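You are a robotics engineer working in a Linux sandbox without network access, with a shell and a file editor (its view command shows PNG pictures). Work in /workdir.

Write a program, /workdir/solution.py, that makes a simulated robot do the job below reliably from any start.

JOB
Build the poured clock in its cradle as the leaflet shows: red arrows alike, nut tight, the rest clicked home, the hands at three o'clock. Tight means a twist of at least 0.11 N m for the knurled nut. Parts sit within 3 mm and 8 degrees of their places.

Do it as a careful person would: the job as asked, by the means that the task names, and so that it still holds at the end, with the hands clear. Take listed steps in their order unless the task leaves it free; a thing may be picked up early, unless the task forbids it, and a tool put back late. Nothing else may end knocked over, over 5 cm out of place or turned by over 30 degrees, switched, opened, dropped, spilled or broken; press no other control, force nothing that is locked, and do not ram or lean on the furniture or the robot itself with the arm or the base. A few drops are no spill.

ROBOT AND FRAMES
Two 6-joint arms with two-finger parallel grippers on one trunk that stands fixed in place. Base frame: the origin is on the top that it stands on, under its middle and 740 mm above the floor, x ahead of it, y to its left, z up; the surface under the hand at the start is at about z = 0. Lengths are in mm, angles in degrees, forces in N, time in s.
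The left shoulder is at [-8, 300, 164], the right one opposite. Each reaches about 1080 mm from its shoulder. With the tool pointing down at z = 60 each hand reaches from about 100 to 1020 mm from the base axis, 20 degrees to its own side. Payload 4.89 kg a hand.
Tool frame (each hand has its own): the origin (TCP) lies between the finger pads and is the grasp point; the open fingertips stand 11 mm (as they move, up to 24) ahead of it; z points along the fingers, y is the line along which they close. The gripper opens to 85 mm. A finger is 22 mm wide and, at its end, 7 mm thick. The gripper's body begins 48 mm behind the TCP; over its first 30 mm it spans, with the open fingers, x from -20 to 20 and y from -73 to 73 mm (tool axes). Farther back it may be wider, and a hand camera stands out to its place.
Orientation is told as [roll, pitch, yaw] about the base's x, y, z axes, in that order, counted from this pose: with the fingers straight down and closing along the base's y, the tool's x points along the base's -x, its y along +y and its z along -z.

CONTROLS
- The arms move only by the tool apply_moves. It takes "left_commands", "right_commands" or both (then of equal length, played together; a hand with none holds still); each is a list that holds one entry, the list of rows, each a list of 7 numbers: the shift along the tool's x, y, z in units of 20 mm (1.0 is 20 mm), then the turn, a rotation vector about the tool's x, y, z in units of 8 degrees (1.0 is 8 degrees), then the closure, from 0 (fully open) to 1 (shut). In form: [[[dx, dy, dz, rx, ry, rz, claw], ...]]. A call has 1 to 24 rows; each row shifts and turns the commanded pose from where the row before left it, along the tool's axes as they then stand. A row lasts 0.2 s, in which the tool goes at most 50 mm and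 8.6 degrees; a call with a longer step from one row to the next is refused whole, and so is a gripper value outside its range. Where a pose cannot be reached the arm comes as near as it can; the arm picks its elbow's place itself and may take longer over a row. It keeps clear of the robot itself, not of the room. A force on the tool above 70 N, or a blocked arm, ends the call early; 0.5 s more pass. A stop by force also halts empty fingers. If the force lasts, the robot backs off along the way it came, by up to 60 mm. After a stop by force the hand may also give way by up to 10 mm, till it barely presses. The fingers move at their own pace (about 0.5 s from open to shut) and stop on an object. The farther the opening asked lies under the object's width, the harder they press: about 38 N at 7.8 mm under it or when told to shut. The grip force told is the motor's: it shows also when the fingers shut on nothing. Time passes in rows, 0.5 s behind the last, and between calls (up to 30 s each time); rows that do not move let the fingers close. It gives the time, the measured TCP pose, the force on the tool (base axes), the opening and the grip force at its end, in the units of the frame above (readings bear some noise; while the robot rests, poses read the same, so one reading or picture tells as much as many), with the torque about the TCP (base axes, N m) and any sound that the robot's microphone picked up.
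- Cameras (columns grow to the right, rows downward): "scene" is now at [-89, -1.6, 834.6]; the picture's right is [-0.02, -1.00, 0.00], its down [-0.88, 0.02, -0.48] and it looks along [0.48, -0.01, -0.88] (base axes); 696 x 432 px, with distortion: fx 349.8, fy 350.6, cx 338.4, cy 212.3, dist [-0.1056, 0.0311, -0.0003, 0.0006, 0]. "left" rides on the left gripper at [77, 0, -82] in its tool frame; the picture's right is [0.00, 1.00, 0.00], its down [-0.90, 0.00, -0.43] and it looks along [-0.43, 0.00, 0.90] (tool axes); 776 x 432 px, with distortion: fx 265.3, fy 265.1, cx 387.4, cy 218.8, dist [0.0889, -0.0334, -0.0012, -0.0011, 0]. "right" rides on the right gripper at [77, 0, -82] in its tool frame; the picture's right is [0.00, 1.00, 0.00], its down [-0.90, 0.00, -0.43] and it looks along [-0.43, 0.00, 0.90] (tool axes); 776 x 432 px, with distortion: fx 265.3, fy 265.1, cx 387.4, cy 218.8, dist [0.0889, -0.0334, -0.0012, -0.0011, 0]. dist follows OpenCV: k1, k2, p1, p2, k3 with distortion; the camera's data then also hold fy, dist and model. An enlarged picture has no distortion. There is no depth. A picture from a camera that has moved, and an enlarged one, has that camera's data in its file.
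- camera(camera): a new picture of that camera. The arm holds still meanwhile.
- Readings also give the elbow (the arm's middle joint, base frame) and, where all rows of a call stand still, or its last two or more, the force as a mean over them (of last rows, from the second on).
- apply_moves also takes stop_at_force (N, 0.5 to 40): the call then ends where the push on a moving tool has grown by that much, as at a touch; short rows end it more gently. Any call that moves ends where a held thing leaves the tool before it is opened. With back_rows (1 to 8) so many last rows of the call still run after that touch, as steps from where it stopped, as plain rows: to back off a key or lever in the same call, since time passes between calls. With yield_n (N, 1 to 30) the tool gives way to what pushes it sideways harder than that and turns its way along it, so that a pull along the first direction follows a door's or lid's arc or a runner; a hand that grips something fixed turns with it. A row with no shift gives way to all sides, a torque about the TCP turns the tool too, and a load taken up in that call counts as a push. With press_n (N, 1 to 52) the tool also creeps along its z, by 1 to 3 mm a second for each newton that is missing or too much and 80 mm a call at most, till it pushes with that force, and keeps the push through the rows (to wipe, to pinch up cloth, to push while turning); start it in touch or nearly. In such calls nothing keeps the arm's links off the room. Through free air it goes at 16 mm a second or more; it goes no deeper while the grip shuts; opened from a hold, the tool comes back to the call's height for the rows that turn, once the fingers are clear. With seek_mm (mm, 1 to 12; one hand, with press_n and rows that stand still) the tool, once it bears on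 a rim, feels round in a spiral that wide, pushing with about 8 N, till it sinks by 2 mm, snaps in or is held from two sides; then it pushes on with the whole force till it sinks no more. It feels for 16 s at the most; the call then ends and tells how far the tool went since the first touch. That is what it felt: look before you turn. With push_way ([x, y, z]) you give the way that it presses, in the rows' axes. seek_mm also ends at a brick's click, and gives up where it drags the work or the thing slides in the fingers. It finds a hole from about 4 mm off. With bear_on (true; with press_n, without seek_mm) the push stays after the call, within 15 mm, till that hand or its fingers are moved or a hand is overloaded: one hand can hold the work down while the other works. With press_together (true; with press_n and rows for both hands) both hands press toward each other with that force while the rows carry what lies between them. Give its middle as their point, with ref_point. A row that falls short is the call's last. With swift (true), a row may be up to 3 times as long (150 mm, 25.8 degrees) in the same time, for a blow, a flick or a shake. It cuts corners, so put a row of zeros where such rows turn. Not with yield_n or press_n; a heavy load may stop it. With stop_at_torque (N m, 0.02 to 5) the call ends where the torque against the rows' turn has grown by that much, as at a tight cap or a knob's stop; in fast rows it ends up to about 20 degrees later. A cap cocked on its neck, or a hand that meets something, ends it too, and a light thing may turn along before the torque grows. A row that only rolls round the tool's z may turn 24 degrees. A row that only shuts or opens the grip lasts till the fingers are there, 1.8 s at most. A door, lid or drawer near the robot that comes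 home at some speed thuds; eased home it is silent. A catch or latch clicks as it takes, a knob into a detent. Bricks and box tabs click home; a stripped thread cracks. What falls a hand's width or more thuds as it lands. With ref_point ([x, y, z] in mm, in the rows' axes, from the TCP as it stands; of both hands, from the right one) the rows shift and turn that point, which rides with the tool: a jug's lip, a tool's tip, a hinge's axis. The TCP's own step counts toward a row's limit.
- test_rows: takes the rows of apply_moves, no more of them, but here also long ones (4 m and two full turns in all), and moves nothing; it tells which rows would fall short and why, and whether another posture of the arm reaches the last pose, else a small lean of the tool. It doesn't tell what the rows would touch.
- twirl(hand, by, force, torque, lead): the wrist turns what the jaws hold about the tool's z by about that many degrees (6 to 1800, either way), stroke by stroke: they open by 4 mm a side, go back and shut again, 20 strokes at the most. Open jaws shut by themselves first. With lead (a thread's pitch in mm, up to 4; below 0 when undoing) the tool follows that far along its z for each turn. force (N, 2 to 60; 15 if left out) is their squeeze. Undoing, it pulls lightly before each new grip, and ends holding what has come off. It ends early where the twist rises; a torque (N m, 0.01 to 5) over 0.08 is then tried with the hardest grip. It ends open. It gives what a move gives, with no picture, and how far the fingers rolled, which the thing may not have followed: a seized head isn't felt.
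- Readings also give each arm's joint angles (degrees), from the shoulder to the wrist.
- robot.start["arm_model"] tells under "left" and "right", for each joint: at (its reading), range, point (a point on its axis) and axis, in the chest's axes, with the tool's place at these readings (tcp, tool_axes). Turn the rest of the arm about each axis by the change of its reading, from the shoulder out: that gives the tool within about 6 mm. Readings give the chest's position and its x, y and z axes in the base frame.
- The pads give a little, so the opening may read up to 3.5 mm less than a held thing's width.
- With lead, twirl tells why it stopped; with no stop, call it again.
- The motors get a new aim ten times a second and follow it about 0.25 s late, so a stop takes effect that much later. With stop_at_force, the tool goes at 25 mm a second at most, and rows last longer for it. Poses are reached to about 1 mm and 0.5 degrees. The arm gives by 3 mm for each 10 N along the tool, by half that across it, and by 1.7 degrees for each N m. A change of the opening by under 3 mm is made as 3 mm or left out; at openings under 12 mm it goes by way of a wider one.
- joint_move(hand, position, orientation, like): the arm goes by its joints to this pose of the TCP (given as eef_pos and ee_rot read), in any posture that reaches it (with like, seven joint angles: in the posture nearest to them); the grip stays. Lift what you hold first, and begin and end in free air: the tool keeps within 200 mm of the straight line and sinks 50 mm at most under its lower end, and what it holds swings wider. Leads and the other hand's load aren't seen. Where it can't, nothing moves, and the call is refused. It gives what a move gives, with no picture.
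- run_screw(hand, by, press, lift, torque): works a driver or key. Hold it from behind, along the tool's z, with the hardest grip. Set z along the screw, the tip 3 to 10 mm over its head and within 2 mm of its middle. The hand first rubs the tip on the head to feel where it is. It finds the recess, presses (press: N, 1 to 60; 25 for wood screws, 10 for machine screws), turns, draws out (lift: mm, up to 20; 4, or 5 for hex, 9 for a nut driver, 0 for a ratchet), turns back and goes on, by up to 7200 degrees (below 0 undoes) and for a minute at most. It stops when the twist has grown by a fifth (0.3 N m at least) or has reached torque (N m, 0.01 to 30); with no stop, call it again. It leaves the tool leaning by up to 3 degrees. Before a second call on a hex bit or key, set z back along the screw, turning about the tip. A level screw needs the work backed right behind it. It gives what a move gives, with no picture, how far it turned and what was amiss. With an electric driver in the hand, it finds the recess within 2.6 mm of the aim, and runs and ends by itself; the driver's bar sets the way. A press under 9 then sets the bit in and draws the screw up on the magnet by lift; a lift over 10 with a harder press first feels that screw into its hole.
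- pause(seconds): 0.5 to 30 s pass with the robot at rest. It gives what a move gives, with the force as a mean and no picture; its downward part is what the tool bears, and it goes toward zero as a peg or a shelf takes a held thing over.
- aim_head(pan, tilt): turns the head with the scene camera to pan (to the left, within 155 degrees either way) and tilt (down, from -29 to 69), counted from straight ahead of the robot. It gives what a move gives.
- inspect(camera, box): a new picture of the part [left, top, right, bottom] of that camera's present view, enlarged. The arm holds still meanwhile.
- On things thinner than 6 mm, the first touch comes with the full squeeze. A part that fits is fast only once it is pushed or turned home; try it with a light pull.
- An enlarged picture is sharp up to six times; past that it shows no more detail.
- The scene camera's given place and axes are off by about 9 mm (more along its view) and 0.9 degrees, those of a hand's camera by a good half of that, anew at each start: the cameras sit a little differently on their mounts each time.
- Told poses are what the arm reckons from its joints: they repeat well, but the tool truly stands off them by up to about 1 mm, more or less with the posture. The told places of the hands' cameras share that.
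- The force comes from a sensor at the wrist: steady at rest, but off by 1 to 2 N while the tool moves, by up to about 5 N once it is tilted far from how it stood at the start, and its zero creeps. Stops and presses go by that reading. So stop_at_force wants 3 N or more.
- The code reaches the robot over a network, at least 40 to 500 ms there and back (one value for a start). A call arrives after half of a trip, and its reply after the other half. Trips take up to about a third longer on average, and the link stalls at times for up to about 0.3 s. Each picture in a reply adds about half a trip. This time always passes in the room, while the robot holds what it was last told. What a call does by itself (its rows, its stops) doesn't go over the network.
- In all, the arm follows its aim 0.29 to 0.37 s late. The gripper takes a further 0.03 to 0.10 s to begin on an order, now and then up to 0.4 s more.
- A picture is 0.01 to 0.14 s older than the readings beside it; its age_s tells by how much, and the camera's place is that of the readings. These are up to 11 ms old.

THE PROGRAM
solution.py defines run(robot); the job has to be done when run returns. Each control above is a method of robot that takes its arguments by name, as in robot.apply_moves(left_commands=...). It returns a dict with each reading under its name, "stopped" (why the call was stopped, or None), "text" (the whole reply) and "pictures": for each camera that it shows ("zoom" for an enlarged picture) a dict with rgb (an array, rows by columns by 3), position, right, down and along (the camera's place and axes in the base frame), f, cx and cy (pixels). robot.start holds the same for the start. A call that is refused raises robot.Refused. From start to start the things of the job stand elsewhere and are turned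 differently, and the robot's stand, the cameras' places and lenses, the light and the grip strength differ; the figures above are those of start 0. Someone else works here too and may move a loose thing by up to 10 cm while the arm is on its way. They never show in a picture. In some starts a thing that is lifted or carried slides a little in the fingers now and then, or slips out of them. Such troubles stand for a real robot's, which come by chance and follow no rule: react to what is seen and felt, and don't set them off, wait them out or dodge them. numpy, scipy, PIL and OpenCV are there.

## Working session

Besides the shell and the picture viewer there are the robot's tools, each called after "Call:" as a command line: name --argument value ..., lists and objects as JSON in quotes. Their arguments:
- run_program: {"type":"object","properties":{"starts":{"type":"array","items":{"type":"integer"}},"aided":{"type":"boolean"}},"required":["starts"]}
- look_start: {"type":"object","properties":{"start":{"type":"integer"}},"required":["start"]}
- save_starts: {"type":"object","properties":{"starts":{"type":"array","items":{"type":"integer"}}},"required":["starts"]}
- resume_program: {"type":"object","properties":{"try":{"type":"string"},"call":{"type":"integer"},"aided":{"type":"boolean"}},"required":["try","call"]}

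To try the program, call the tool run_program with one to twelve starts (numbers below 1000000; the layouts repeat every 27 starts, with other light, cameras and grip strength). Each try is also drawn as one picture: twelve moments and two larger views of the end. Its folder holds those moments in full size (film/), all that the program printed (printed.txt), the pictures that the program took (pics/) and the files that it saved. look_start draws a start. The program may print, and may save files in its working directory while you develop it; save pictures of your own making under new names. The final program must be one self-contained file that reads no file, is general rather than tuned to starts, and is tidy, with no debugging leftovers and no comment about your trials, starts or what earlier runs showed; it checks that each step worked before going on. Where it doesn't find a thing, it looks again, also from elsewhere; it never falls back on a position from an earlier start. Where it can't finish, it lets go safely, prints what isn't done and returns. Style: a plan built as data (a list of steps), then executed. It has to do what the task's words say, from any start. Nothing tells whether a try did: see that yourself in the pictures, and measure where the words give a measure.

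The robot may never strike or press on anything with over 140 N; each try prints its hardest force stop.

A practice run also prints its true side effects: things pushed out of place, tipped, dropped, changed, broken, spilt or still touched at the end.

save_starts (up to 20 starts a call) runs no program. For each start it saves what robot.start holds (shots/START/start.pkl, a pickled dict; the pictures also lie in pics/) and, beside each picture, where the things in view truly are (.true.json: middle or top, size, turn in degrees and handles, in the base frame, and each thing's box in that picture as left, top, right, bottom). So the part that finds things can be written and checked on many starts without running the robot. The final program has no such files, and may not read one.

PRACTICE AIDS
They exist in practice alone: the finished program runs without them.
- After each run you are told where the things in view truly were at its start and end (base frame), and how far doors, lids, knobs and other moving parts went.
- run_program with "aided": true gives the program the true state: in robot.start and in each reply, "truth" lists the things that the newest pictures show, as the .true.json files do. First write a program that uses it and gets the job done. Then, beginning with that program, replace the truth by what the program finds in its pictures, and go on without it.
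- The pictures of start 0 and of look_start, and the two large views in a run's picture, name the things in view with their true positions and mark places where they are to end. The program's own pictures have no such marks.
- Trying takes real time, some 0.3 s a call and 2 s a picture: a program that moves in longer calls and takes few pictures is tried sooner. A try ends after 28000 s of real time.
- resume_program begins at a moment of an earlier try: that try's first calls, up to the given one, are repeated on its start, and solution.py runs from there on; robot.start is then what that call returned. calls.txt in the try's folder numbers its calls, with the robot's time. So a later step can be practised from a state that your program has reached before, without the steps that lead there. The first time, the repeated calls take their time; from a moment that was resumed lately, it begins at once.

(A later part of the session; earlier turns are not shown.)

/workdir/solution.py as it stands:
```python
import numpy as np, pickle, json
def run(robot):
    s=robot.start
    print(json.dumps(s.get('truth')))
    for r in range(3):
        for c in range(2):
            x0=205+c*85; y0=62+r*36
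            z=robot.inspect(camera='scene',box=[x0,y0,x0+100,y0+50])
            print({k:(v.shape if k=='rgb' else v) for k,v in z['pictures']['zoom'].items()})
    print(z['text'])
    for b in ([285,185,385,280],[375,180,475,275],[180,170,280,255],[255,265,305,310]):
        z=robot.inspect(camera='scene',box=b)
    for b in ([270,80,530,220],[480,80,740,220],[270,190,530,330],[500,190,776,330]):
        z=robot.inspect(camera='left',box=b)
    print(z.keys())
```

View /workdir/tmp/a.png

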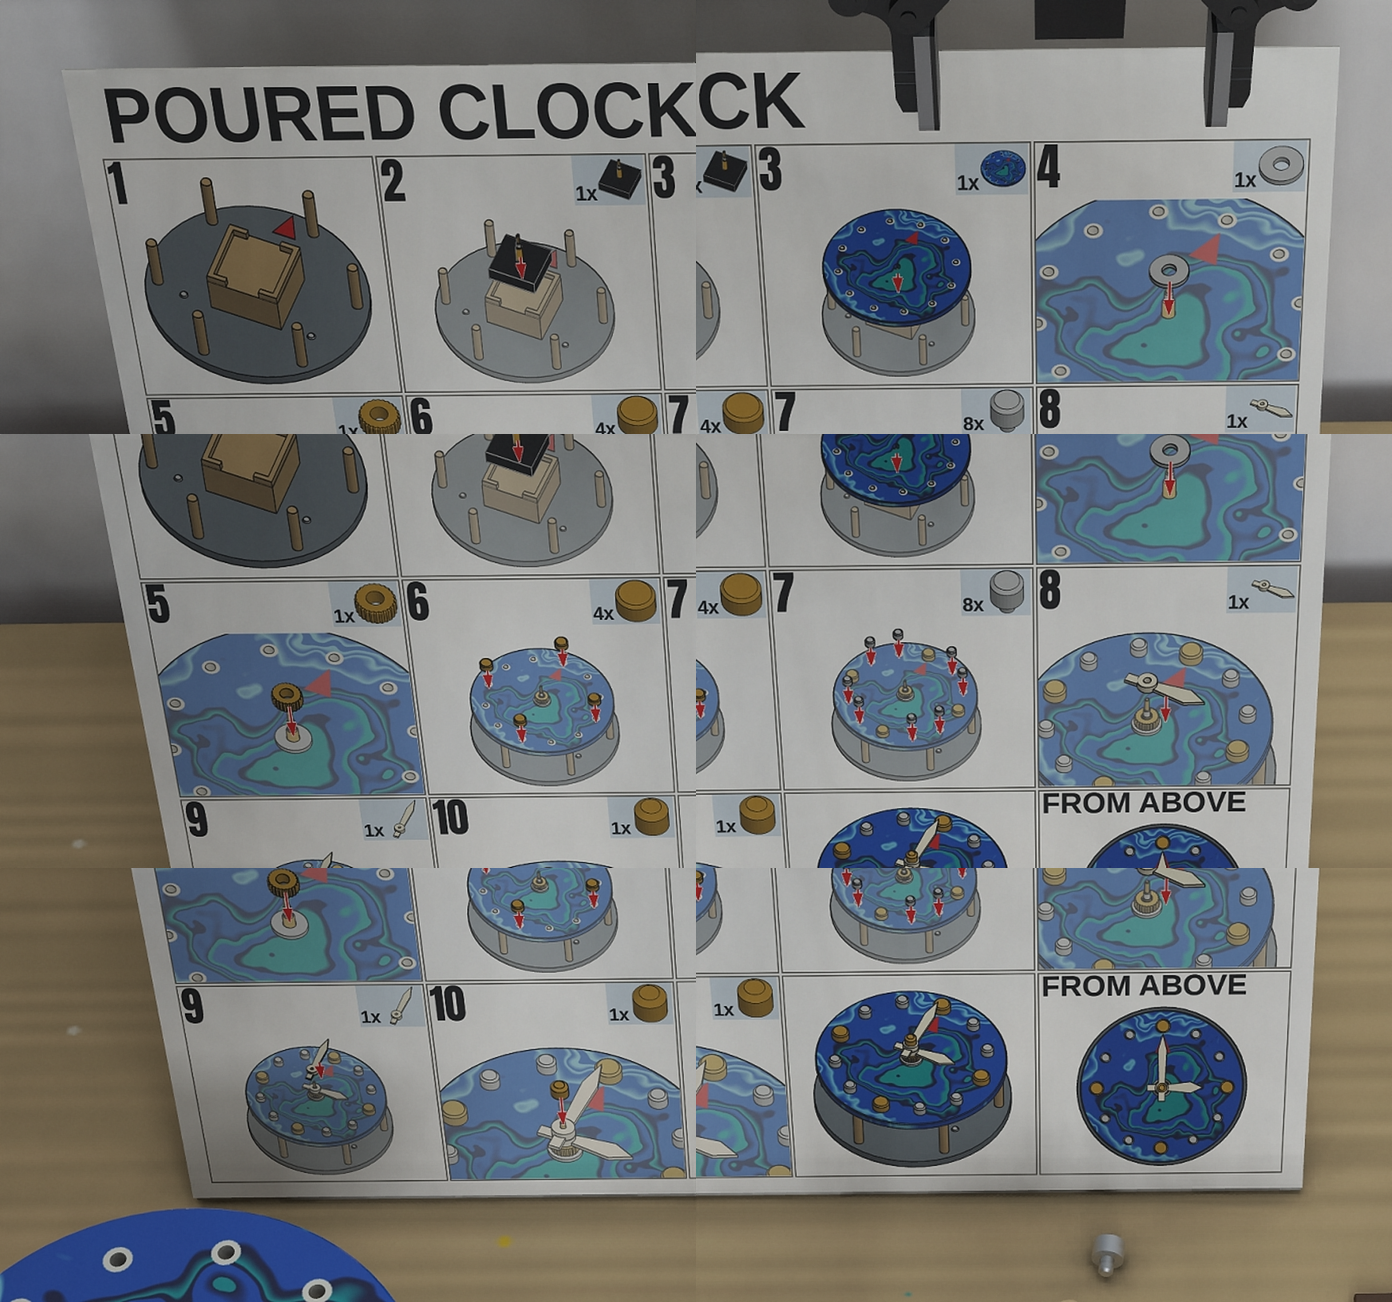

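```bash
cd /workdir; python3 -c "
import cv2,glob,numpy as np
f=sorted(glob.glob('runs/003_start0/pics/*zoom*.png'))
ims=[cv2.imread(x) for x in f][6:]
cv2.imwrite('tmp/a.png',np.vstack([np.hstack(ims[i*2:i*2+2]) for i in range(2)]))
"; head -c 6000 runs/003_start0/printed.txt | python3 -c "
import sys,json
l=sys.stdin.readline()
for t in json.loads(l): print(t)
"
```

```text
{'name': 'clock movement', 'centre': [157.0, 144.0, 28.0], 'size': [56.0, 56.0, 56.0], 'yaw': -74.0, 'tilt': 0, 'foot_top_z': [0.0, 57.0]}
{'name': 'poured clock face', 'centre': [344.0, 283.0, 65.0], 'size': [200.0, 200.0, 9.0], 'yaw': -11.0, 'tilt': 0, 'foot_top_z': [60.0, 69.0]}
{'name': 'dial washer', 'centre': [360.0, -265.0, 14.0], 'size': [24.0, 24.0, 3.0], 'yaw': -90.0, 'tilt': 0, 'foot_top_z': [12.0, 15.0]}
{'name': 'knurled nut', 'centre': [352.0, -312.0, 4.0], 'size': [20.0, 20.0, 8.0], 'yaw': -61.0, 'tilt': 0, 'foot_top_z': [0.0, 8.0]}
{'name': 'large hour marker', 'centre': [408.0, -332.0, 8.0], 'size': [18.0, 18.0, 16.0], 'yaw': -133.0, 'tilt': 0, 'foot_top_z': [0.0, 17.0]}
{'name': 'large hour marker', 'centre': [106.0, 6.0, 8.0], 'size': [18.0, 18.0, 16.0], 'yaw': 92.0, 'tilt': 0, 'foot_top_z': [0.0, 17.0]}
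{'name': 'large hour marker', 'centre': [109.0, -186.0, 8.0], 'size': [18.0, 18.0, 16.0], 'yaw': -10.0, 'tilt': 0, 'foot_top_z': [0.0, 17.0]}
{'name': 'large hour marker', 'centre': [306.0, -119.0, 8.0], 'size': [18.0, 18.0, 16.0], 'yaw': 106.0, 'tilt': 0, 'foot_top_z': [0.0, 17.0]}
{'name': 'small hour marker', 'centre': [52.0, -119.0, 7.0], 'size': [13.0, 13.0, 16.0], 'yaw': -35.0, 'tilt': 90, 'foot_top_z': [0.0, 13.0]}
{'name': 'small hour marker', 'centre': [297.0, -48.0, 16.0], 'size': [13.0, 13.0, 16.0], 'yaw': -110.0, 'tilt': 90, 'foot_top_z': [9.0, 22.0]}
{'name': 'small hour marker', 'centre': [158.0, -154.0, 7.0], 'size': [13.0, 13.0, 16.0], 'yaw': -91.0, 'tilt': 90, 'foot_top_z': [0.0, 13.0]}
{'name': 'small hour marker', 'centre': [191.0, -95.0, 7.0], 'size': [13.0, 13.0, 16.0], 'yaw': 126.0, 'tilt': 90, 'foot_top_z': [0.0, 13.0]}
{'name': 'small hour marker', 'centre': [362.0, -397.0, 7.0], 'size': [13.0, 13.0, 16.0], 'yaw': 146.0, 'tilt': 90, 'foot_top_z': [0.0, 13.0]}
{'name': 'small hour marker', 'centre': [461.0, -187.0, 7.0], 'size': [13.0, 13.0, 16.0], 'yaw': -142.0, 'tilt': 90, 'foot_top_z': [0.0, 13.0]}
{'name': 'small hour marker', 'centre': [457.0, -31.0, 7.0], 'size': [13.0, 13.0, 16.0], 'yaw': 172.0, 'tilt': 90, 'foot_top_z': [0.0, 13.0]}
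{'name': 'small hour marker', 'centre': [306.0, -367.0, 7.0], 'size': [13.0, 13.0, 16.0], 'yaw': 0.0, 'tilt': 90, 'foot_top_z': [0.0, 13.0]}
```

View /workdir/tmp/a.png

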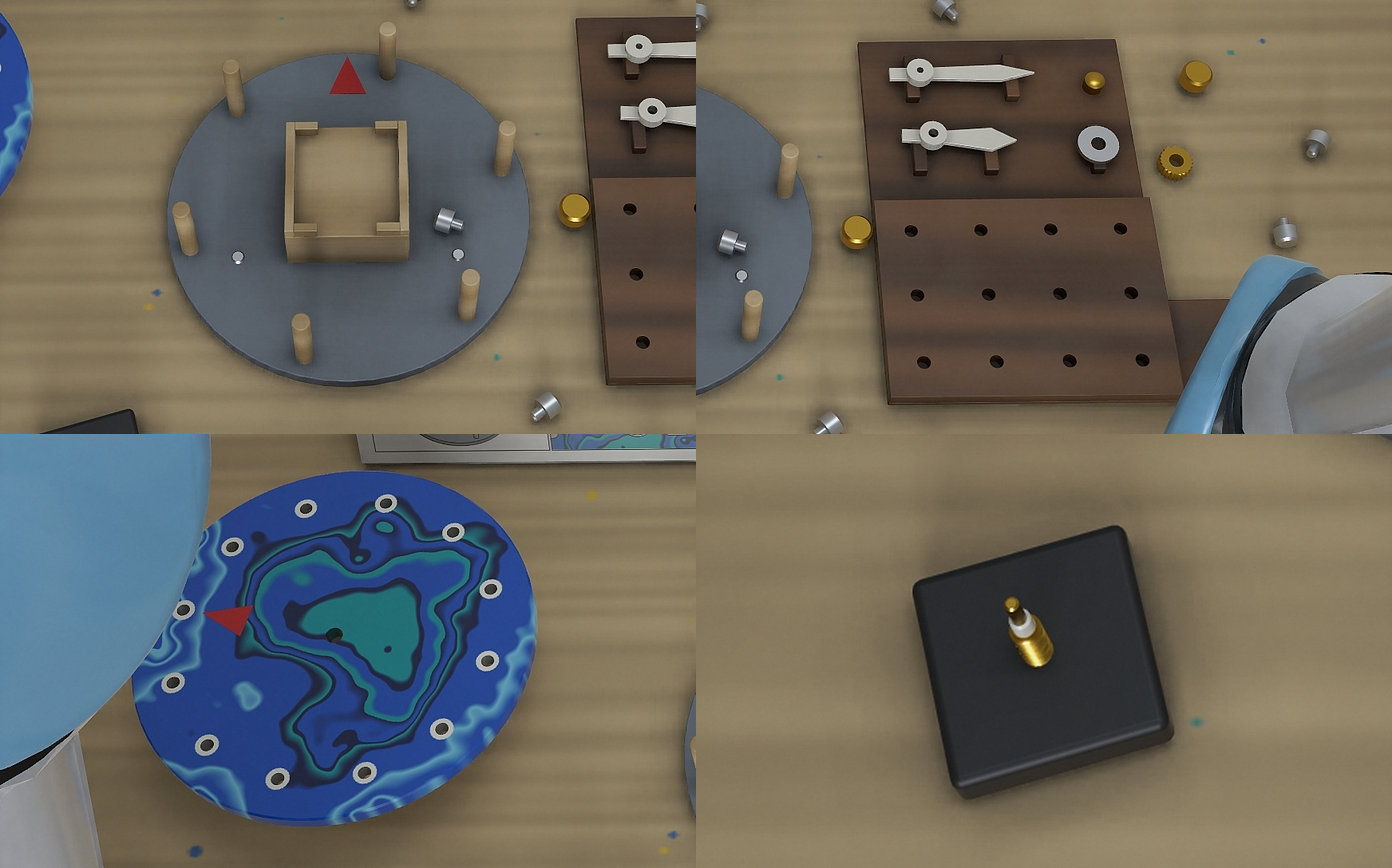

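```bash
cd /workdir; python3 -c "
import pickle, json
names=set()
for s in range(27):
    T={}
    for c in ['scene','left','right']:
        for t in json.load(open(f'/workdir/shots/{s}/pics/000_{c}.true.json'))['things']:
            T[(t['name'],tuple(t['centre']))]=t
            if t['name'] not in names:
                names.add(t['name']); print('NEW',t)
    print(s,' | '.join(f\"{n[0].upper()} {c[0]:.0f},{c[1]:.0f},{c[2]:.0f} t{t['tilt']}\" for (n,c),t in T.items() if 'marker' in n))
"
```

```text
NEW {'name': 'clock movement', 'centre': [157.0, 144.0, 28.0], 'size': [56.0, 56.0, 56.0], 'yaw': -74.0, 'tilt': 0, 'foot_top_z': [0.0, 57.0], 'box': [266, 274, 294, 304]}
NEW {'name': 'poured clock face', 'centre': [344.0, 283.0, 65.0], 'size': [200.0, 200.0, 9.0], 'yaw': -11.0, 'tilt': 0, 'foot_top_z': [60.0, 69.0], 'box': [188, 176, 267, 247]}
NEW {'name': 'dial washer', 'centre': [360.0, -265.0, 14.0], 'size': [24.0, 24.0, 3.0], 'yaw': -90.0, 'tilt': 0, 'foot_top_z': [12.0, 15.0], 'box': [433, 208, 442, 216]}
NEW {'name': 'knurled nut', 'centre': [352.0, -312.0, 4.0], 'size': [20.0, 20.0, 8.0], 'yaw': -61.0, 'tilt': 0, 'foot_top_z': [0.0, 8.0], 'box': [450, 212, 458, 219]}
NEW {'name': 'large hour marker', 'centre': [408.0, -332.0, 8.0], 'size': [18.0, 18.0, 16.0], 'yaw': -133.0, 'tilt': 0, 'foot_top_z': [0.0, 17.0], 'box': [455, 194, 462, 201]}
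NEW {'name': 'small hour marker', 'centre': [52.0, -119.0, 7.0], 'size': [13.0, 13.0, 16.0], 'yaw': -35.0, 'tilt': 90, 'foot_top_z': [0.0, 13.0], 'box': [388, 329, 394, 337]}
0 L 408,-332,8 t0 | L 106,6,8 t0 | L 109,-186,8 t0 | L 306,-119,8 t0 | S 52,-119,7 t90 | S 297,-48,16 t90 | S 158,-154,7 t90 | S 191,-95,7 t90 | S 362,-397,7 t90 | S 461,-187,7 t90 | S 457,-31,7 t90 | S 306,-367,7 t90
NEW {'name': 'short hour hand', 'centre': [410.0, -80.0, 15.0], 'size': [68.0, 16.0, 6.0], 'yaw': -90.0, 'tilt': 0, 'foot_top_z': [12.0, 19.0], 'box': [369, 187, 391, 193]}
1 L 168,73,8 t0 | L 513,-130,8 t0 | L 429,-342,8 t0 | L 241,-161,9 t90 | S 501,22,7 t90 | S 139,-191,7 t90 | S 330,3,7 t90 | S 438,-230,7 t90 | S 327,-199,6 t90 | S 409,127,16 t90 | S 362,168,16 t90
NEW {'name': 'long minute hand', 'centre': [454.0, -142.0, 15.0], 'size': [16.0, 88.0, 6.0], 'yaw': -176.0, 'tilt': 0, 'foot_top_z': [12.0, 19.0], 'box': [381, 166, 409, 172]}
NEW {'name': 'centre cap', 'centre': [403.0, -274.0, 5.0], 'size': [12.0, 12.0, 10.0], 'yaw': -74.0, 'tilt': 0, 'foot_top_z': [0.0, 10.0]}
NEW {'name': 'drying block', 'centre': [316.0, 359.0, 30.0], 'size': [100.0, 100.0, 60.0], 'yaw': -112.0, 'tilt': 0, 'foot_top_z': [0.0, 60.0]}
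2 L 483,-3,8 t0 | L 147,-193,8 t0 | L 90,-77,8 t0 | L 258,-370,8 t0 | S 408,97,16 t90 | S 404,-29,15 t90 | S 302,44,16 t90 | S 468,178,7 t90
3 L 391,174,8 t0 | L 447,9,8 t0 | L 248,226,8 t0 | L 173,159,8 t0 | S 10,-208,7 t90 | S 12,-84,7 t90 | S 232,59,16 t90 | S 418,-340,7 t90 | S 525,-203,7 t90 | S 390,211,7 t90
4 L 344,124,17 t0 | L 216,-267,8 t0 | L 291,-279,12 t0 | L 565,-225,8 t0 | S 510,-5,7 t90 | S 294,192,7 t90 | S 252,-34,7 t90 | S 243,166,7 t90 | S 338,197,7 t90 | S 386,-56,7 t90 | S 475,-23,7 t90 | S 476,-44,7 t90
5 L 142,37,8 t0 | L 475,-121,8 t0 | L 369,7,17 t0 | L 368,-96,17 t0 | S 420,121,7 t90 | S 360,-169,7 t90 | S 180,-157,7 t90 | S 504,-41,7 t90 | S 509,-162,7 t90 | S 126,-198,7 t90 | S 143,-244,7 t90 | S 276,139,7 t90
NEW {'name': 'leaflet', 'centre': [597.0, 84.0, 133.0], 'size': [420.0, 193.0, 265.0], 'yaw': -89.0, 'tilt': 0, 'foot_top_z': [0.0, 265.0], 'box': [269, 44, 417, 146]}
NEW {'name': 'corner cap', 'centre': [404.0, -455.0, 6.0], 'size': [16.0, 16.0, 12.0], 'yaw': -90.0, 'tilt': 0, 'foot_top_z': [0.0, 12.0], 'box': [495, 177, 502, 183]}
6 L 30,-118,8 t0 | L 168,108,8 t0 | L 240,-56,8 t180 | S 400,-43,7 t90 | S -3,-191,7 t90 | S 440,-53,7 t90 | S 530,-171,7 t90
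7 L 425,-21,17 t0 | L 366,-325,8 t0 | L 123,-68,8 t0 | S 409,126,7 t90 | S 179,-261,7 t90 | S 515,-225,7 t90 | S 503,13,7 t90 | S 132,-6,7 t90 | S 322,-351,7 t92 | S 176,-225,7 t90
8 L 474,11,8 t0 | L 161,-120,8 t0 | L 360,-243,8 t0 | L 467,-175,12 t0 | S 537,-251,7 t90 | S 252,236,7 t90 | S 147,-310,7 t90 | S 475,176,7 t90 | S 228,191,7 t90 | S 352,-358,7 t90 | S 265,6,7 t90 | S 221,-18,7 t90
9 L 340,-298,7 t45 | L 383,-360,8 t0 | L 252,82,8 t0 | L 392,70,17 t0 | S 540,-199,7 t90 | S 243,-70,7 t90 | S 487,-47,7 t90 | S 496,129,7 t90 | S 502,91,7 t90 | S 200,-90,7 t90 | S 482,-102,7 t90 | S 233,141,7 t90
10 L 268,-93,8 t0 | L 274,-40,17 t0 | L 326,67,17 t0 | S 509,91,7 t90 | S 165,-194,7 t90 | S 420,-28,16 t90 | S 438,10,16 t90 | S 186,-4,7 t90 | S 130,-292,7 t90 | S 440,-432,7 t90 | S 530,-268,7 t90
11 L 387,-351,8 t0 | L 100,122,8 t0 | L 253,8,8 t0 | L 398,-237,8 t0 | S 190,89,7 t90 | S 498,-85,6 t60 | S 361,153,16 t90 | S 464,196,7 t90 | S 92,-132,7 t90 | S 181,-43,7 t90 | S 402,-278,7 t90
12 L 303,114,17 t0 | L 353,104,17 t0 | L 378,7,17 t0 | L 252,94,17 t0 | S 413,-227,11 t90 | S 85,-69,7 t90 | S 328,-373,7 t90 | S 116,-244,7 t90 | S 475,-260,7 t90 | S 413,148,7 t90 | S 130,21,7 t90 | S 461,24,7 t90
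13 L 201,-377,8 t0 | L 248,111,17 t0 | L 118,60,8 t0 | L 216,14,8 t0 | S 229,234,7 t90 | S 332,-237,7 t90 | S 464,-22,7 t90 | S 333,160,16 t90 | S 162,-76,7 t90 | S 451,-157,7 t90 | S 469,-287,7 t90 | S 314,-272,7 t90
14 L 424,-19,8 t0 | L 419,-245,8 t0 | L 118,-129,8 t0 | L 193,-48,8 t0 | S 486,162,7 t90 | S 362,-269,7 t90 | S 468,-176,11 t90 | S 148,-310,7 t90 | S 190,-140,7 t90 | S 113,-65,7 t90 | S 429,44,16 t90 | S 488,248,7 t90
15 L 75,-220,8 t0 | L 355,37,17 t0 | L 452,-23,8 t0 | L 173,0,8 t0 | S 285,119,16 t90 | S 381,-284,7 t90 | S 502,-224,7 t90 | S 91,-106,7 t90 | S 206,-43,7 t90 | S 169,-68,7 t90 | S 189,121,7 t90
16 L 214,137,8 t0 | L 105,-27,8 t0 | L 403,88,8 t0 | L 434,222,17 t0 | S 459,-272,7 t90 | S 381,142,16 t90 | S 244,-155,8 t180 | S 162,-15,7 t90 | S 301,77,6 t90 | S 254,-250,7 t90 | S 120,98,7 t90 | S 226,-43,7 t90
17 L 484,-162,8 t0 | L 489,-81,8 t0 | L 374,-402,8 t0 | S 391,-490,7 t90 | S 302,-30,16 t90 | S 422,-61,16 t90 | S 308,-375,11 t90 | S 313,-89,16 t90
18 L 220,-394,8 t0 | L 496,-168,8 t0 | L 441,-299,8 t0 | L 247,6,8 t0 | S 492,156,7 t90 | S 314,99,16 t90 | S 297,59,16 t90 | S 356,34,16 t90 | S 461,-231,7 t90 | S 468,79,6 t90 | S 401,139,16 t90
19 L 405,194,8 t0 | L 364,-319,8 t0 | L 183,19,8 t0 | L 453,31,8 t0 | S 412,-214,11 t90 | S 411,-45,7 t90 | S 86,-250,7 t90 | S 131,-7,7 t90 | S 176,-196,7 t90 | S 464,-77,7 t90 | S 373,29,16 t90
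20 L 244,-36,17 t0 | L 70,-79,8 t0 | L 95,-215,8 t0 | L 396,132,8 t0 | S 112,-57,7 t90 | S 397,45,7 t90 | S 389,-9,7 t90 | S 297,121,8 t180 | S 268,67,16 t90 | S 371,-81,7 t90 | S 182,1,16 t90 | S 218,176,7 t90
21 L 357,5,17 t0 | L 424,1,8 t0 | L 197,225,8 t0 | L 252,83,17 t0 | S 355,178,7 t90 | S 488,-193,7 t90 | S 490,-257,7 t90 | S 184,11,7 t90 | S 325,115,16 t90 | S 260,-329,11 t90 | S 173,-330,7 t90
22 L 200,190,8 t0 | L 107,109,8 t0 | L 437,-134,8 t0 | L 404,98,8 t0 | S 267,-163,11 t90 | S 207,94,7 t90 | S 250,177,7 t90 | S 495,260,7 t90 | S 366,-145,7 t90 | S 303,185,16 t90 | S 286,115,7 t90 | S 239,128,7 t90
23 L 374,139,17 t0 | L 183,-18,8 t180 | L 270,207,8 t0 | L 155,84,8 t0 | S 182,-183,7 t90 | S 8,-122,7 t90 | S 255,-413,7 t90 | S 364,48,16 t90 | S 466,85,7 t90 | S 456,-51,7 t90 | S 161,-15,7 t90 | S 439,-191,10 t90
24 L 381,121,17 t0 | L 204,-199,8 t0 | L 259,-27,8 t0 | L 331,14,17 t0 | S 192,98,7 t90 | S 294,184,7 t90 | S 306,-283,11 t90 | S 419,92,16 t90 | S 308,83,16 t90 | S 472,-277,7 t90 | S 211,66,7 t90 | S 190,-270,7 t90
25 L 113,-87,8 t0 | L 236,-393,8 t0 | L 108,-17,8 t0 | L 411,-40,8 t0 | S 480,39,7 t90 | S 431,-214,11 t90 | S 424,-287,7 t90
26 L 281,222,8 t0 | L 153,-235,8 t0 | L 238,87,8 t0 | L 339,158,17 t0 | S 177,139,7 t90 | S 403,151,16 t90 | S 558,-165,7 t90 | S 401,-220,7 t90 | S 367,-255,7 t90 | S 451,-157,11 t90 | S 249,-338,7 t90 | S 526,135,7 t90
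```

View /workdir/tmp/m2.png

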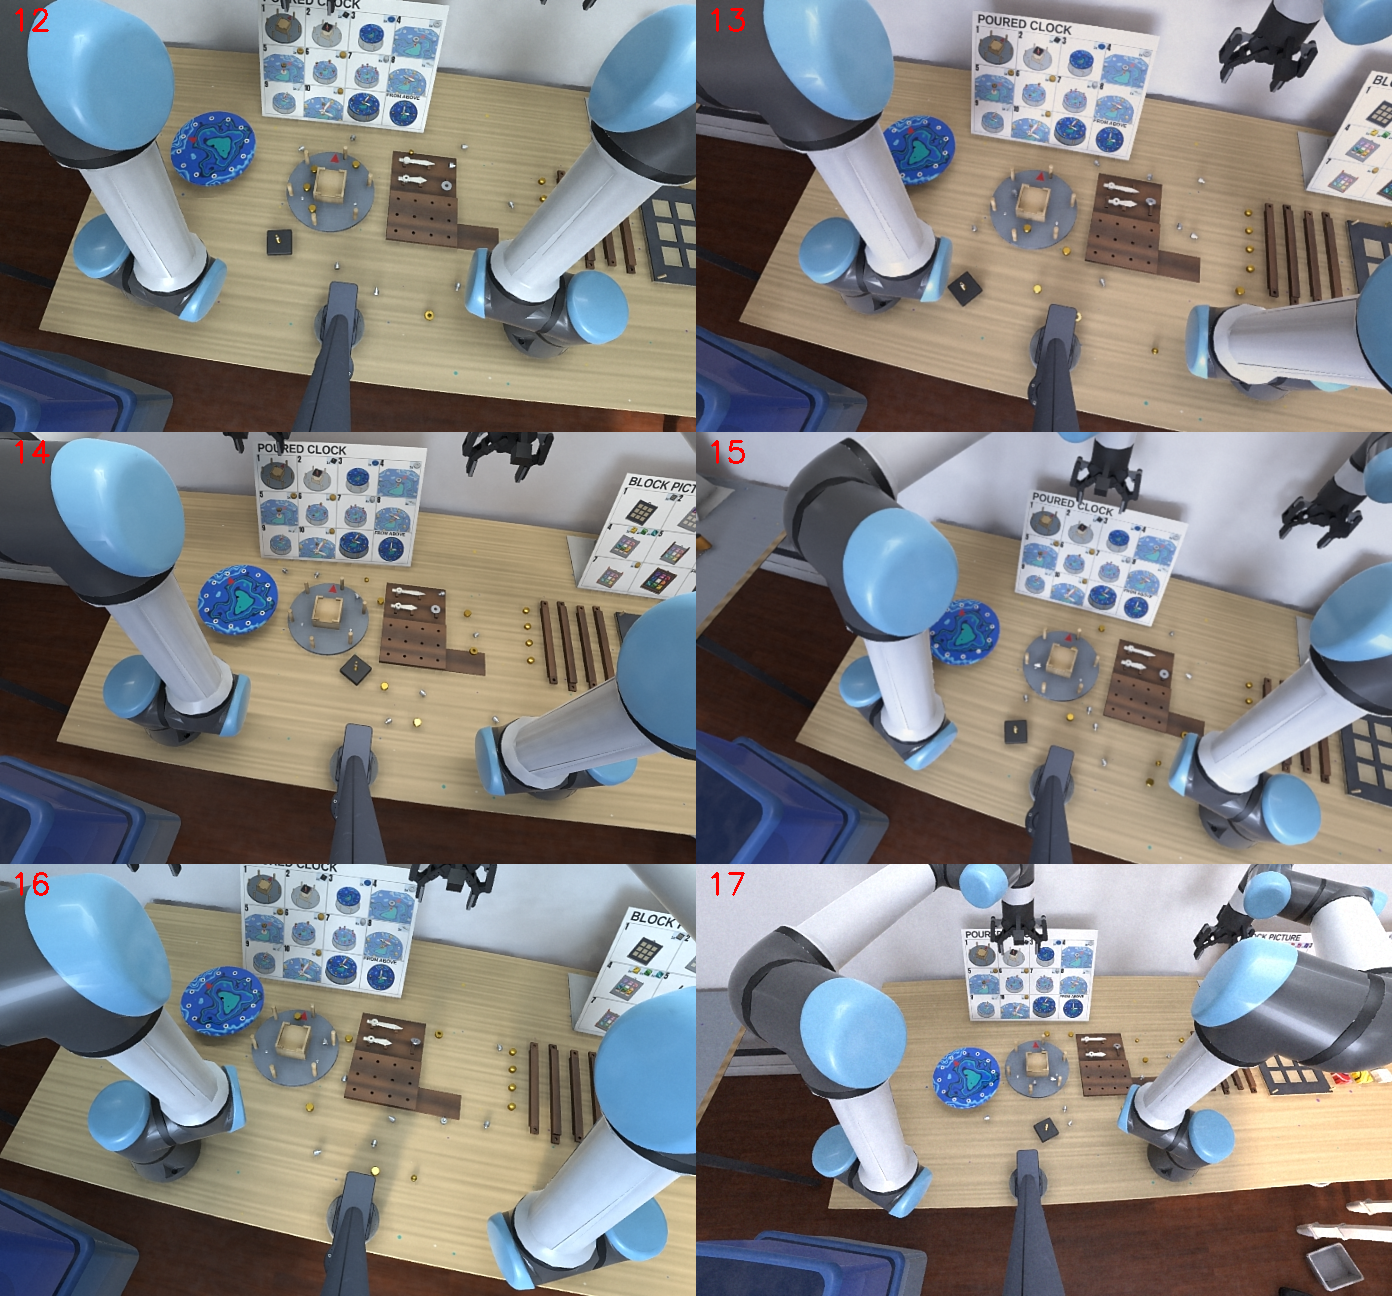

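```bash
cd /workdir; mkdir -p dev
cat > dev/lib0.py <<'EOF'
import numpy as np, time, json, pickle
from scipy.spatial.transform import Rotation as Rot
R0=np.diag([-1.,1,-1])
def rpy(r,p,y): return Rot.from_euler('xyz',[r,p,y],degrees=True).as_matrix()@R0
def to_rpy(R): return Rot.from_matrix(R@R0).as_euler('xyz',degrees=True)
class Bot:
    def __init__(s,robot):
        s.r=robot; s.last=robot.start; s.claw={'left':0.,'right':0.}
        s.cmd={h:s.pose(h) for h in ('left','right')}
    def pose(s,h):
        return np.array(s.last[h+'_eef_pos']),rpy(*s.last[h+'_ee_rot'])
    def note(s,o,h,tag=''):
        s.last={**s.last,**o}
        print(tag,h,'t',o.get('time_s'),'p',o.get(h+'_eef_pos'),'r',o.get(h+'_ee_rot'),'F',o.get(h+'_force'),'T',o.get(h+'_wrist_torque'),'gap',o.get(h+'_finger_gap'),o.get(h+'_finger_force'),'q',o.get(h+'_joint angles'),'stop',o.get('stopped'),list(o.get('pictures',{})))
        return o
    def rows(s,h,p,R,claw,step=45,turn=8):
        p0,Ra=s.cmd[h]
        rv=Rot.from_matrix(Ra.T@R).as_rotvec()
        n=int(max(1,np.ceil(np.linalg.norm(p-p0)/step),np.ceil(np.degrees(np.linalg.norm(rv))/turn)))
        out=[]
        for i in range(n):
            Ri=Ra@Rot.from_rotvec(rv*i/n).as_matrix()
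            out.append([*(Ri.T@(p-p0)/n/20),*(np.degrees(rv)/n/8),claw])
        return [[float(x) for x in r] for r in out]
    def go(s,h,p=None,R=None,claw=None,step=45,turn=8,tag='',hold=0,**kw):
        p=s.cmd[h][0] if p is None else np.array(p,float); R=s.cmd[h][1] if R is None else R
        if claw is not None: s.claw[h]=claw
        rows=s.rows(h,p,R,s.claw[h],step,turn)+[[0,0,0,0,0,0,s.claw[h]]]*hold
        for i in range(0,len(rows),24):
            o=s.note(s.r.apply_moves(**{h+'_commands':[rows[i:i+24]]},**kw),h,tag)
            if o['stopped']: break
        s.cmd[h]=s.pose(h) if (o['stopped'] or 'press_n' in kw) else (p,R)
        return o
EOF
cat > dev/e1.py <<'EOF'
def run(robot):
    b=Bot(robot)
    t=time.time()
    o=b.go('right',[400,-200,220],rpy(0,0,0)); print(o['text']); print(o.keys()); print(time.time()-t)
    robot.camera(camera='right'); print(time.time()-t)
    b.go('left',[400,200,300],rpy(0,0,0))
    b.go('left',[370,120,200],rpy(10,15,20))
    o=robot.camera(camera='left'); print(o['text']); print({k:v for k,v in o['pictures']['left'].items() if k!='rgb'})
    b.go('left',[400,300,300],rpy(0,0,0))
    for c in (0.25,0.5,0.6,0.7,0.8,0.85,0.9,0.95,1.0,0.9,0.8,0.5,0):
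        b.go('right',claw=c,tag=str(c))
    for i in range(6):
        b.go('right',b.cmd['right'][0]+[0.3,0,0],tag='small')
    print(time.time()-t)
    o=robot.test_rows(right_commands=[[[0,0,5,0,0,0,0],[0,0,0,0,11,0,0],[50,0,0,0,0,0,0]]]); print(o)
    o=robot.aim_head(pan=0,tilt=60); print(o['text'],o.keys())
    o=robot.pause(seconds=0.5); print(o['text'])
EOF
cat dev/lib0.py dev/e1.py > solution.py
```

```text
(no output)
```

Call:
run_program --starts '[0]'

```text
start 0: the program ran to its end; ended at 32 s after 28 calls; force stops 0; side effects: none; picture: runs/004_start0/film.png
truly, at the start (base frame, mm): clock movement middle [157.0, 144.0, 28.0], turned -74.0 degrees; poured clock face middle [344.0, 283.0, 65.0], turned -11.0 degrees; dial washer middle [360.0, -265.0, 14.0], turned -90.0 degrees; knurled nut middle [352.0, -312.0, 4.0], turned -61.0 degrees; large hour marker middle [408.0, -332.0, 8.0], turned -133.0 degrees; large hour marker middle [106.0, 6.0, 8.0], turned 92.0 degrees; large hour marker middle [109.0, -186.0, 8.0], turned -10.0 degrees; large hour marker middle [306.0, -119.0, 8.0], turned 106.0 degrees; small hour marker middle [52.0, -119.0, 7.0], turned -35.0 degrees; small hour marker middle [297.0, -48.0, 16.0], turned -110.0 degrees; small hour marker middle [158.0, -154.0, 7.0], turned -91.0 degrees; small hour marker middle [191.0, -95.0, 7.0], turned 126.0 degrees; small hour marker middle [362.0, -397.0, 7.0], turned 146.0 degrees; small hour marker middle [461.0, -187.0, 7.0], turned -142.0 degrees; small hour marker middle [457.0, -31.0, 7.0], turned 172.0 degrees; small hour marker middle [306.0, -367.0, 7.0], turned 0.0 degrees
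truly, at the end (base frame, mm): clock movement middle [157.0, 144.0, 28.0], turned -74.0 degrees; poured clock face middle [344.0, 283.0, 65.0], turned -11.0 degrees; dial washer middle [360.0, -265.0, 14.0], turned -90.0 degrees; knurled nut middle [352.0, -312.0, 4.0], turned -61.0 degrees; large hour marker middle [408.0, -332.0, 8.0], turned -133.0 degrees; large hour marker middle [106.0, 6.0, 8.0], turned 92.0 degrees; large hour marker middle [109.0, -186.0, 8.0], turned -10.0 degrees; large hour marker middle [306.0, -119.0, 8.0], turned 106.0 degrees; small hour marker middle [52.0, -119.0, 7.0], turned -35.0 degrees; small hour marker middle [297.0, -48.0, 16.0], turned -110.0 degrees; small hour marker middle [158.0, -154.0, 7.0], turned -91.0 degrees; small hour marker middle [191.0, -95.0, 7.0], turned 126.0 degrees; small hour marker middle [362.0, -397.0, 7.0], turned 146.0 degrees; small hour marker middle [461.0, -187.0, 7.0], turned -142.0 degrees; small hour marker middle [457.0, -31.0, 7.0], turned 172.0 degrees; small hour marker middle [306.0, -367.0, 7.0], turned 0.0 degrees
107.5, 90.1, 13.5] stop None []
small right t 30.1 p [401.6, -200.1, 219.5] r [-0.1, -0.1, 0.1] F [-0.3, 0.1, 0.1] T [-0.02, -0.06, 0.0] gap 85.2 0.0 q [13.6, -12.3, 0.0, 119.8, 107.5, 90.1, 13.5] stop None []
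18.34158420562744
{'stopped': None, 'text': 'right hand would fall short: row 3 (row 3: joint 3 at its end (1 is at the shoulder); short by 497.0 mm and 0.0 degrees; no clear posture reaches the last pose from here)', 'right hand would fall short': 'row 3 (row 3: joint 3 at its end (1 is at the shoulder); short by 497.0 mm and 0.0 degrees; no clear posture reaches the last pose from here)', 'pictures': {}}
time_s: 31.3
left_eef_pos: [399.9, 300.1, 300.0]
left_ee_rot: [0.1, -0.1, 0.1]
left_force: [0.5, 0.2, 0.6]
left_wrist_torque: [-0.02, 0.07, -0.01]
left_finger_gap: 85.2
left_finger_force: 0.0
left_joint angles: [-2.4, -21.7, 0.0, 114.2, 92.5, 90.1, -2.2]
left_elbow: [-97.0, 407.1, 558.9]
right_eef_pos: [401.6, -200.1, 219.5]
right_ee_rot: [-0.1, -0.1, 0.1]
right_force: [-0.7, 0.1, 0.2]
right_wrist_torque: [-0.03, -0.11, 0.01]
right_finger_gap: 85.2
right_finger_force: 0.0
right_joint angles: [13.6, -12.3, 0.0, 119.8, 107.5, 90.1, 13.5]
right_elbow: [-30.1, -434.1, 578.8]
chest position: [-0.1, -0.2, 163.8]
chest axes: [[1.0, 0.0, 0.0], [0.0, 1.0, 0.0], [0.0, 0.0, 1.0]]
head pan, tilt: [-0.1, 60.1] dict_keys(['stopped', 'text', 'time_s', 'left_eef_pos', 'left_ee_rot', 'left_force', 'left_wrist_torque', 'left_finger_gap', 'left_finger_force', 'left_joint angles', 'left_elbow', 'right_eef_pos', 'right_ee_rot', 'right_force', 'right_wrist_torque', 'right_finger_gap', 'right_finger_force', 'right_joint angles', 'right_elbow', 'chest position', 'chest axes', 'head pan, tilt', 'pictures'])
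time_s: 32.4
left_eef_pos: [399.9, 300.1, 300.0]
left_ee_rot: [0.1, -0.1, 0.1]
left_force: [0.3, 0.3, 0.5]
left_mean force: [0.43, 0.19, 0.59]
left_wrist_torque: [-0.04, 0.04, -0.01]
left_finger_gap: 85.2
left_finger_force: 0.1
left_joint angles: [-2.4, -21.7, 0.0, 114.2, 92.5, 90.1, -2.2]
left_elbow: [-97.0, 407.1, 558.9]
right_eef_pos: [401.6, -200.1, 219.5]
right_ee_rot: [-0.1, -0.1, 0.1]
right_force: [-0.5, 0.2, 0.3]
right_mean force: [-0.38, 0.16, 0.32]
right_wrist_torque: [-0.05, -0.08, 0.0]
right_finger_gap: 85.2
right_finger_force: 0.2
right_joint angles: [13.6, -12.3, 0.0, 119.8, 107.5, 90.1, 13.5]
right_elbow: [-30.1, -434.1, 578.8]
chest position: [-0.1, -0.2, 163.8]
chest axes: [[1.0, 0.0, 0.0], [0.0, 1.0, 0.0], [0.0, 0.0, 1.0]]
head pan, tilt: [-0.1, 60.1]
```

```bash
cd /workdir; d=$(ls -d runs/* | tail -1); echo $d; cut -c1-420 $d/printed.txt; ls $d/pics
```

```text
runs/004_start0
 right t 2.4 p [399.2, -200.0, 219.5] r [-0.3, -0.1, 0.1] F [0.0, -0.1, 0.0] T [-0.01, -0.02, 0.0] gap 85.2 0.2 q [13.8, -12.5, 0.0, 119.9, 107.5, 90.3, 13.7] stop None []
time_s: 2.4
left_eef_pos: [561.1, -16.4, 316.1]
left_ee_rot: [0.0, 0.0, 0.0]
left_force: [0.0, 0.1, 0.2]
left_wrist_torque: [-0.01, 0.01, -0.01]
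left_finger_gap: 85.2
left_finger_force: 0.1
left_joint angles: [29.4, 21.9, 0.0, 68.1, 90.0, 90.0, 29.4]
left_elbow: [195.0, 336.0, 558.0]
right_eef_pos: [399.2, -200.0, 219.5]
right_ee_rot: [-0.3, -0.1, 0.1]
right_force: [0.0, -0.1, 0.0]
right_wrist_torque: [-0.01, -0.02, 0.0]
right_finger_gap: 85.2
right_finger_force: 0.2
right_joint angles: [13.8, -12.5, 0.0, 119.9, 107.5, 90.3, 13.7]
right_elbow: [-31.1, -435.1, 578.9]
right joints allow a turn about the tool's z of: [160.0, -180.0]
chest position: [-0.1, -0.2, 163.8]
chest axes: [[1.0, 0.0, 0.0], [0.0, 1.0, 0.0], [0.0, 0.0, 1.0]]
head pan, tilt: [-1.3, 61.5]
dict_keys(['stopped', 'text', 'time_s', 'left_eef_pos', 'left_ee_rot', 'left_force', 'left_wrist_torque', 'left_finger_gap', 'left_finger_force', 'left_joint angles', 'left_elbow', 'right_eef_pos', 'right_ee_rot', 'right_force', 'right_wrist_torque', 'right_finger_gap', 'right_finger_force', 'right_joint angles', 'right_elbow', "right joints allow a turn about the tool's z of", 'chest position', 'chest axes', 'head p
1.2936549186706543
1.9434044361114502
 left t 4.7 p [399.6, 200.1, 299.4] r [-0.2, -0.1, 0.0] F [0.4, 0.2, 0.6] T [-0.03, 0.07, -0.02] gap 85.2 0.0 q [13.5, -14.9, 0.0, 109.8, 95.0, 89.9, 13.5] stop None []
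 left t 6.3 p [369.8, 120.0, 200.1] r [10.2, 14.9, 19.9] F [0.5, 0.4, -0.2] T [-0.05, 0.09, 0.05] gap 85.2 0.0 q [24.3, 1.9, 0.0, 107.2, 91.3, 87.2, 42.4] stop None []
taken
{'position': array([323.8,  87.3, 296. ]), 'right': array([-0.2937,  0.9401,  0.1729]), 'down': array([0.9482, 0.2637, 0.1767]), 'along': array([ 0.1205,  0.2158, -0.969 ]), 'f': 265.3, 'cx': 387.4, 'cy': 218.8, 'fy': 265.1, 'dist': array([ 0.0889, -0.0334, -0.0012, -0.0011,  0.    ]), 'model': 'radial', 'age_s': 0.026}
 left t 8.2 p [399.8, 300.0, 300.0] r [-0.2, 0.0, 0.1] F [0.4, 0.6, 0.6] T [-0.07, 0.06, -0.01] gap 85.2 0.0 q [-2.5, -21.7, 0.0, 114.2, 92.5, 89.8, -2.4] stop None []
0.25 right t 9.4 p [399.6, -200.1, 219.6] r [-0.1, -0.1, 0.1] F [-0.2, 0.0, 0.3] T [-0.01, -0.03, 0.01] gap 64.1 0.0 q [13.7, -12.5, 0.0, 120.0, 107.5, 90.1, 13.6] stop None []
0.5 right t 10.6 p [399.6, -200.1, 219.6] r [-0.1, -0.1, 0.1] F [0.0, 0.0, 0.4] T [-0.02, -0.01, 0.02] gap 42.0 0.1 q [13.7, -12.5, 0.0, 120.0, 107.5, 90.1, 13.6] stop None []
0.6 right t 11.7 p [399.6, -200.1, 219.5] r [-0.1, -0.1, 0.1] F [-0.3, -0.4, 0.3] T [0.04, -0.05, 0.0] gap 34.1 0.1 q [13.7, -12.5, 0.0, 120.0, 107.5, 90.1, 13.6] stop None []
0.7 right t 12.9 p [399.6, -200.1, 219.5] r [-0.1, -0.1, 0.1] F [-0.1, -0.1, 0.4] T [0.0, -0.03, 0.0] gap 25.2 0.1 q [13.7, -12.5, 0.0, 120.0, 107.5, 90.1, 13.6] stop None []
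0.8 right t 14.1 p [399.6, -200.1, 219.4] r [-0.1, -0.1, 0.1] F [-0.2, -0.2, 0.3] T [0.0, -0.03, 0.01] gap 17.3 0.0 q [13.7, -12.5, 0.0, 120.0, 107.5, 90.1, 13.6] stop None []
0.85 right t 15.3 p [399.6, -200.1, 219.4] r [-0.1, -0.1, 0.1] F [-0.2, -0.2, 0.4] T [0.02, -0.03, 0.01] gap 13.2 0.1 q [13.7, -12.5, 0.0, 120.0, 107.5, 90.1, 13.6] stop None []
0.9 right t 16.4 p [399.6, -200.1, 219.3] r [-0.1, -0.1, 0.1] F [-0.3, -0.3, 0.3] T [0.02, -0.06, 0.0] gap 8.4 0.1 q [13.7, -12.5, 0.0, 120.0, 107.5, 90.1, 13.6] stop None []
0.95 right t 17.8 p [399.6, -200.1, 220.0] r [-0.1, -0.1, 0.1] F [-0.2, 0.0, 0.1] T [0.0, -0.03, 0.01] gap 3.6 0.0 q [13.6, -12.5, 0.0, 119.9, 107.4, 90.1, 13.6] stop None []
1.0 right t 19.5 p [399.6, -200.1, 219.9] r [-0.1, -0.1, 0.1] F [-0.3, -0.1, 0.1] T [0.01, -0.05, 0.01] gap 0.0 30.4 q [13.6, -12.5, 0.0, 119.9, 107.4, 90.1, 13.6] stop None []
0.9 right t 20.7 p [399.6, -200.1, 219.9] r [-0.1, -0.1, 0.1] F [-0.2, 0.0, 0.4] T [-0.01, -0.02, 0.0] gap 7.9 0.0 q [13.6, -12.5, 0.0, 119.9, 107.4, 90.1, 13.6] stop None []
0.8 right t 21.9 p [399.6, -200.1, 219.8] r [-0.1, -0.1, 0.1] F [-0.3, -0.1, 0.1] T [0.01, -0.04, 0.0] gap 16.8 0.1 q [13.6, -12.5, 0.0, 119.9, 107.4, 90.1, 13.6] stop None []
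0.5 right t 23.0 p [399.6, -200.1, 219.8] r [-0.1, -0.1, 0.1] F [-0.2, -0.1, 0.4] T [0.0, -0.03, 0.01] gap 42.7 0.1 q [13.6, -12.5, 0.0, 119.9, 107.5, 90.1, 13.6] stop None []
0 right t 24.2 p [399.6, -200.1, 219.7] r [-0.1, -0.1, 0.1] F [-0.3, 0.0, 0.3] T [-0.01, -0.04, 0.01] gap 85.2 0.1 q [13.6, -12.5, 0.0, 119.9, 107.5, 90.1, 13.6] stop None []
small right t 25.2 p [400.8, -200.2, 219.7] r [-0.1, -0.1, 0.1] F [-0.3, 0.0, 0.1] T [-0.01, -0.05, 0.01] gap 85.2 0.0 q [13.6, -12.4, 0.0, 119.8, 107.5, 90.1, 13.5] stop None []
small right t 26.2 p [400.5, -200.2, 219.7] r [-0.1, -0.1, 0.1] F [-0.3, 0.0, 0.2] T [0.0, -0.05, 0.01] gap 85.2 0.0 q [13.6, -12.4, 0.0, 119.9, 107.5, 90.1, 13.5] stop None []
small right t 27.1 p [400.5, -200.2, 219.7] r [-0.1, -0.1, 0.1] F [-0.4, 0.2, 0.1] T [-0.04, -0.08, 0.0] gap 85.2 0.0 q [13.6, -12.4, 0.0, 119.9, 107.5, 90.1, 13.5] stop None []
small right t 28.1 p [401.6, -200.1, 219.6] r [-0.1, -0.1, 0.1] F [-0.3, 0.2, 0.2] T [-0.04, -0.06, 0.01] gap 85.2 0.0 q [13.6, -12.3, 0.0, 119.8, 107.5, 90.1, 13.5] stop None []
small right t 29.1 p [401.6, -200.1, 219.6] r [-0.1, -0.1, 0.1] F [-0.4, 0.0, 0.3] T [-0.01, -0.07, 0.0] gap 85.2 0.2 q [13.6, -12.3, 0.0, 119.8, 107.5, 90.1, 13.5] stop None []
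small right t 30.1 p [401.6, -200.1, 219.5] r [-0.1, -0.1, 0.1] F [-0.3, 0.1, 0.1] T [-0.02, -0.06, 0.0] gap 85.2 0.0 q [13.6, -12.3, 0.0, 119.8, 107.5, 90.1, 13.5] stop None []
18.34158420562744
{'stopped': None, 'text': 'right hand would fall short: row 3 (row 3: joint 3 at its end (1 is at the shoulder); short by 497.0 mm and 0.0 degrees; no clear posture reaches the last pose from here)', 'right hand would fall short': 'row 3 (row 3: joint 3 at its end (1 is at the shoulder); short by 497.0 mm and 0.0 degrees; no clear posture reaches the last pose from here)', 'pictures': {}}
time_s: 31.3
left_eef_pos: [399.9, 300.1, 300.0]
left_ee_rot: [0.1, -0.1, 0.1]
left_force: [0.5, 0.2, 0.6]
left_wrist_torque: [-0.02, 0.07, -0.01]
left_finger_gap: 85.2
left_finger_force: 0.0
left_joint angles: [-2.4, -21.7, 0.0, 114.2, 92.5, 90.1, -2.2]
left_elbow: [-97.0, 407.1, 558.9]
right_eef_pos: [401.6, -200.1, 219.5]
right_ee_rot: [-0.1, -0.1, 0.1]
right_force: [-0.7, 0.1, 0.2]
right_wrist_torque: [-0.03, -0.11, 0.01]
right_finger_gap: 85.2
right_finger_force: 0.0
right_joint angles: [13.6, -12.3, 0.0, 119.8, 107.5, 90.1, 13.5]
right_elbow: [-30.1, -434.1, 578.8]
chest position: [-0.1, -0.2, 163.8]
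chest axes: [[1.0, 0.0, 0.0], [0.0, 1.0, 0.0], [0.0, 0.0, 1.0]]
head pan, tilt: [-0.1, 60.1] dict_keys(['stopped', 'text', 'time_s', 'left_eef_pos', 'left_ee_rot', 'left_force', 'left_wrist_torque', 'left_finger_gap', 'left_finger_force', 'left_joint angles', 'left_elbow', 'right_eef_pos', 'right_ee_rot', 'right_force', 'right_wrist_torque', 'right_finger_gap', 'right_finger_force', 'right_joint angles', 'right_elbow', 'chest position', 'chest axes', 'head pan, tilt', 'pictures']
time_s: 32.4
left_eef_pos: [399.9, 300.1, 300.0]
left_ee_rot: [0.1, -0.1, 0.1]
left_force: [0.3, 0.3, 0.5]
left_mean force: [0.43, 0.19, 0.59]
left_wrist_torque: [-0.04, 0.04, -0.01]
left_finger_gap: 85.2
left_finger_force: 0.1
left_joint angles: [-2.4, -21.7, 0.0, 114.2, 92.5, 90.1, -2.2]
left_elbow: [-97.0, 407.1, 558.9]
right_eef_pos: [401.6, -200.1, 219.5]
right_ee_rot: [-0.1, -0.1, 0.1]
right_force: [-0.5, 0.2, 0.3]
right_mean force: [-0.38, 0.16, 0.32]
right_wrist_torque: [-0.05, -0.08, 0.0]
right_finger_gap: 85.2
right_finger_force: 0.2
right_joint angles: [13.6, -12.3, 0.0, 119.8, 107.5, 90.1, 13.5]
right_elbow: [-30.1, -434.1, 578.8]
chest position: [-0.1, -0.2, 163.8]
chest axes: [[1.0, 0.0, 0.0], [0.0, 1.0, 0.0], [0.0, 0.0, 1.0]]
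head pan, tilt: [-0.1, 60.1]
000_left.json
000_left.png
000_right.json
000_right.png
000_scene.json
000_scene.png
002_right.json
002_right.png
006_left.json
006_left.png
```

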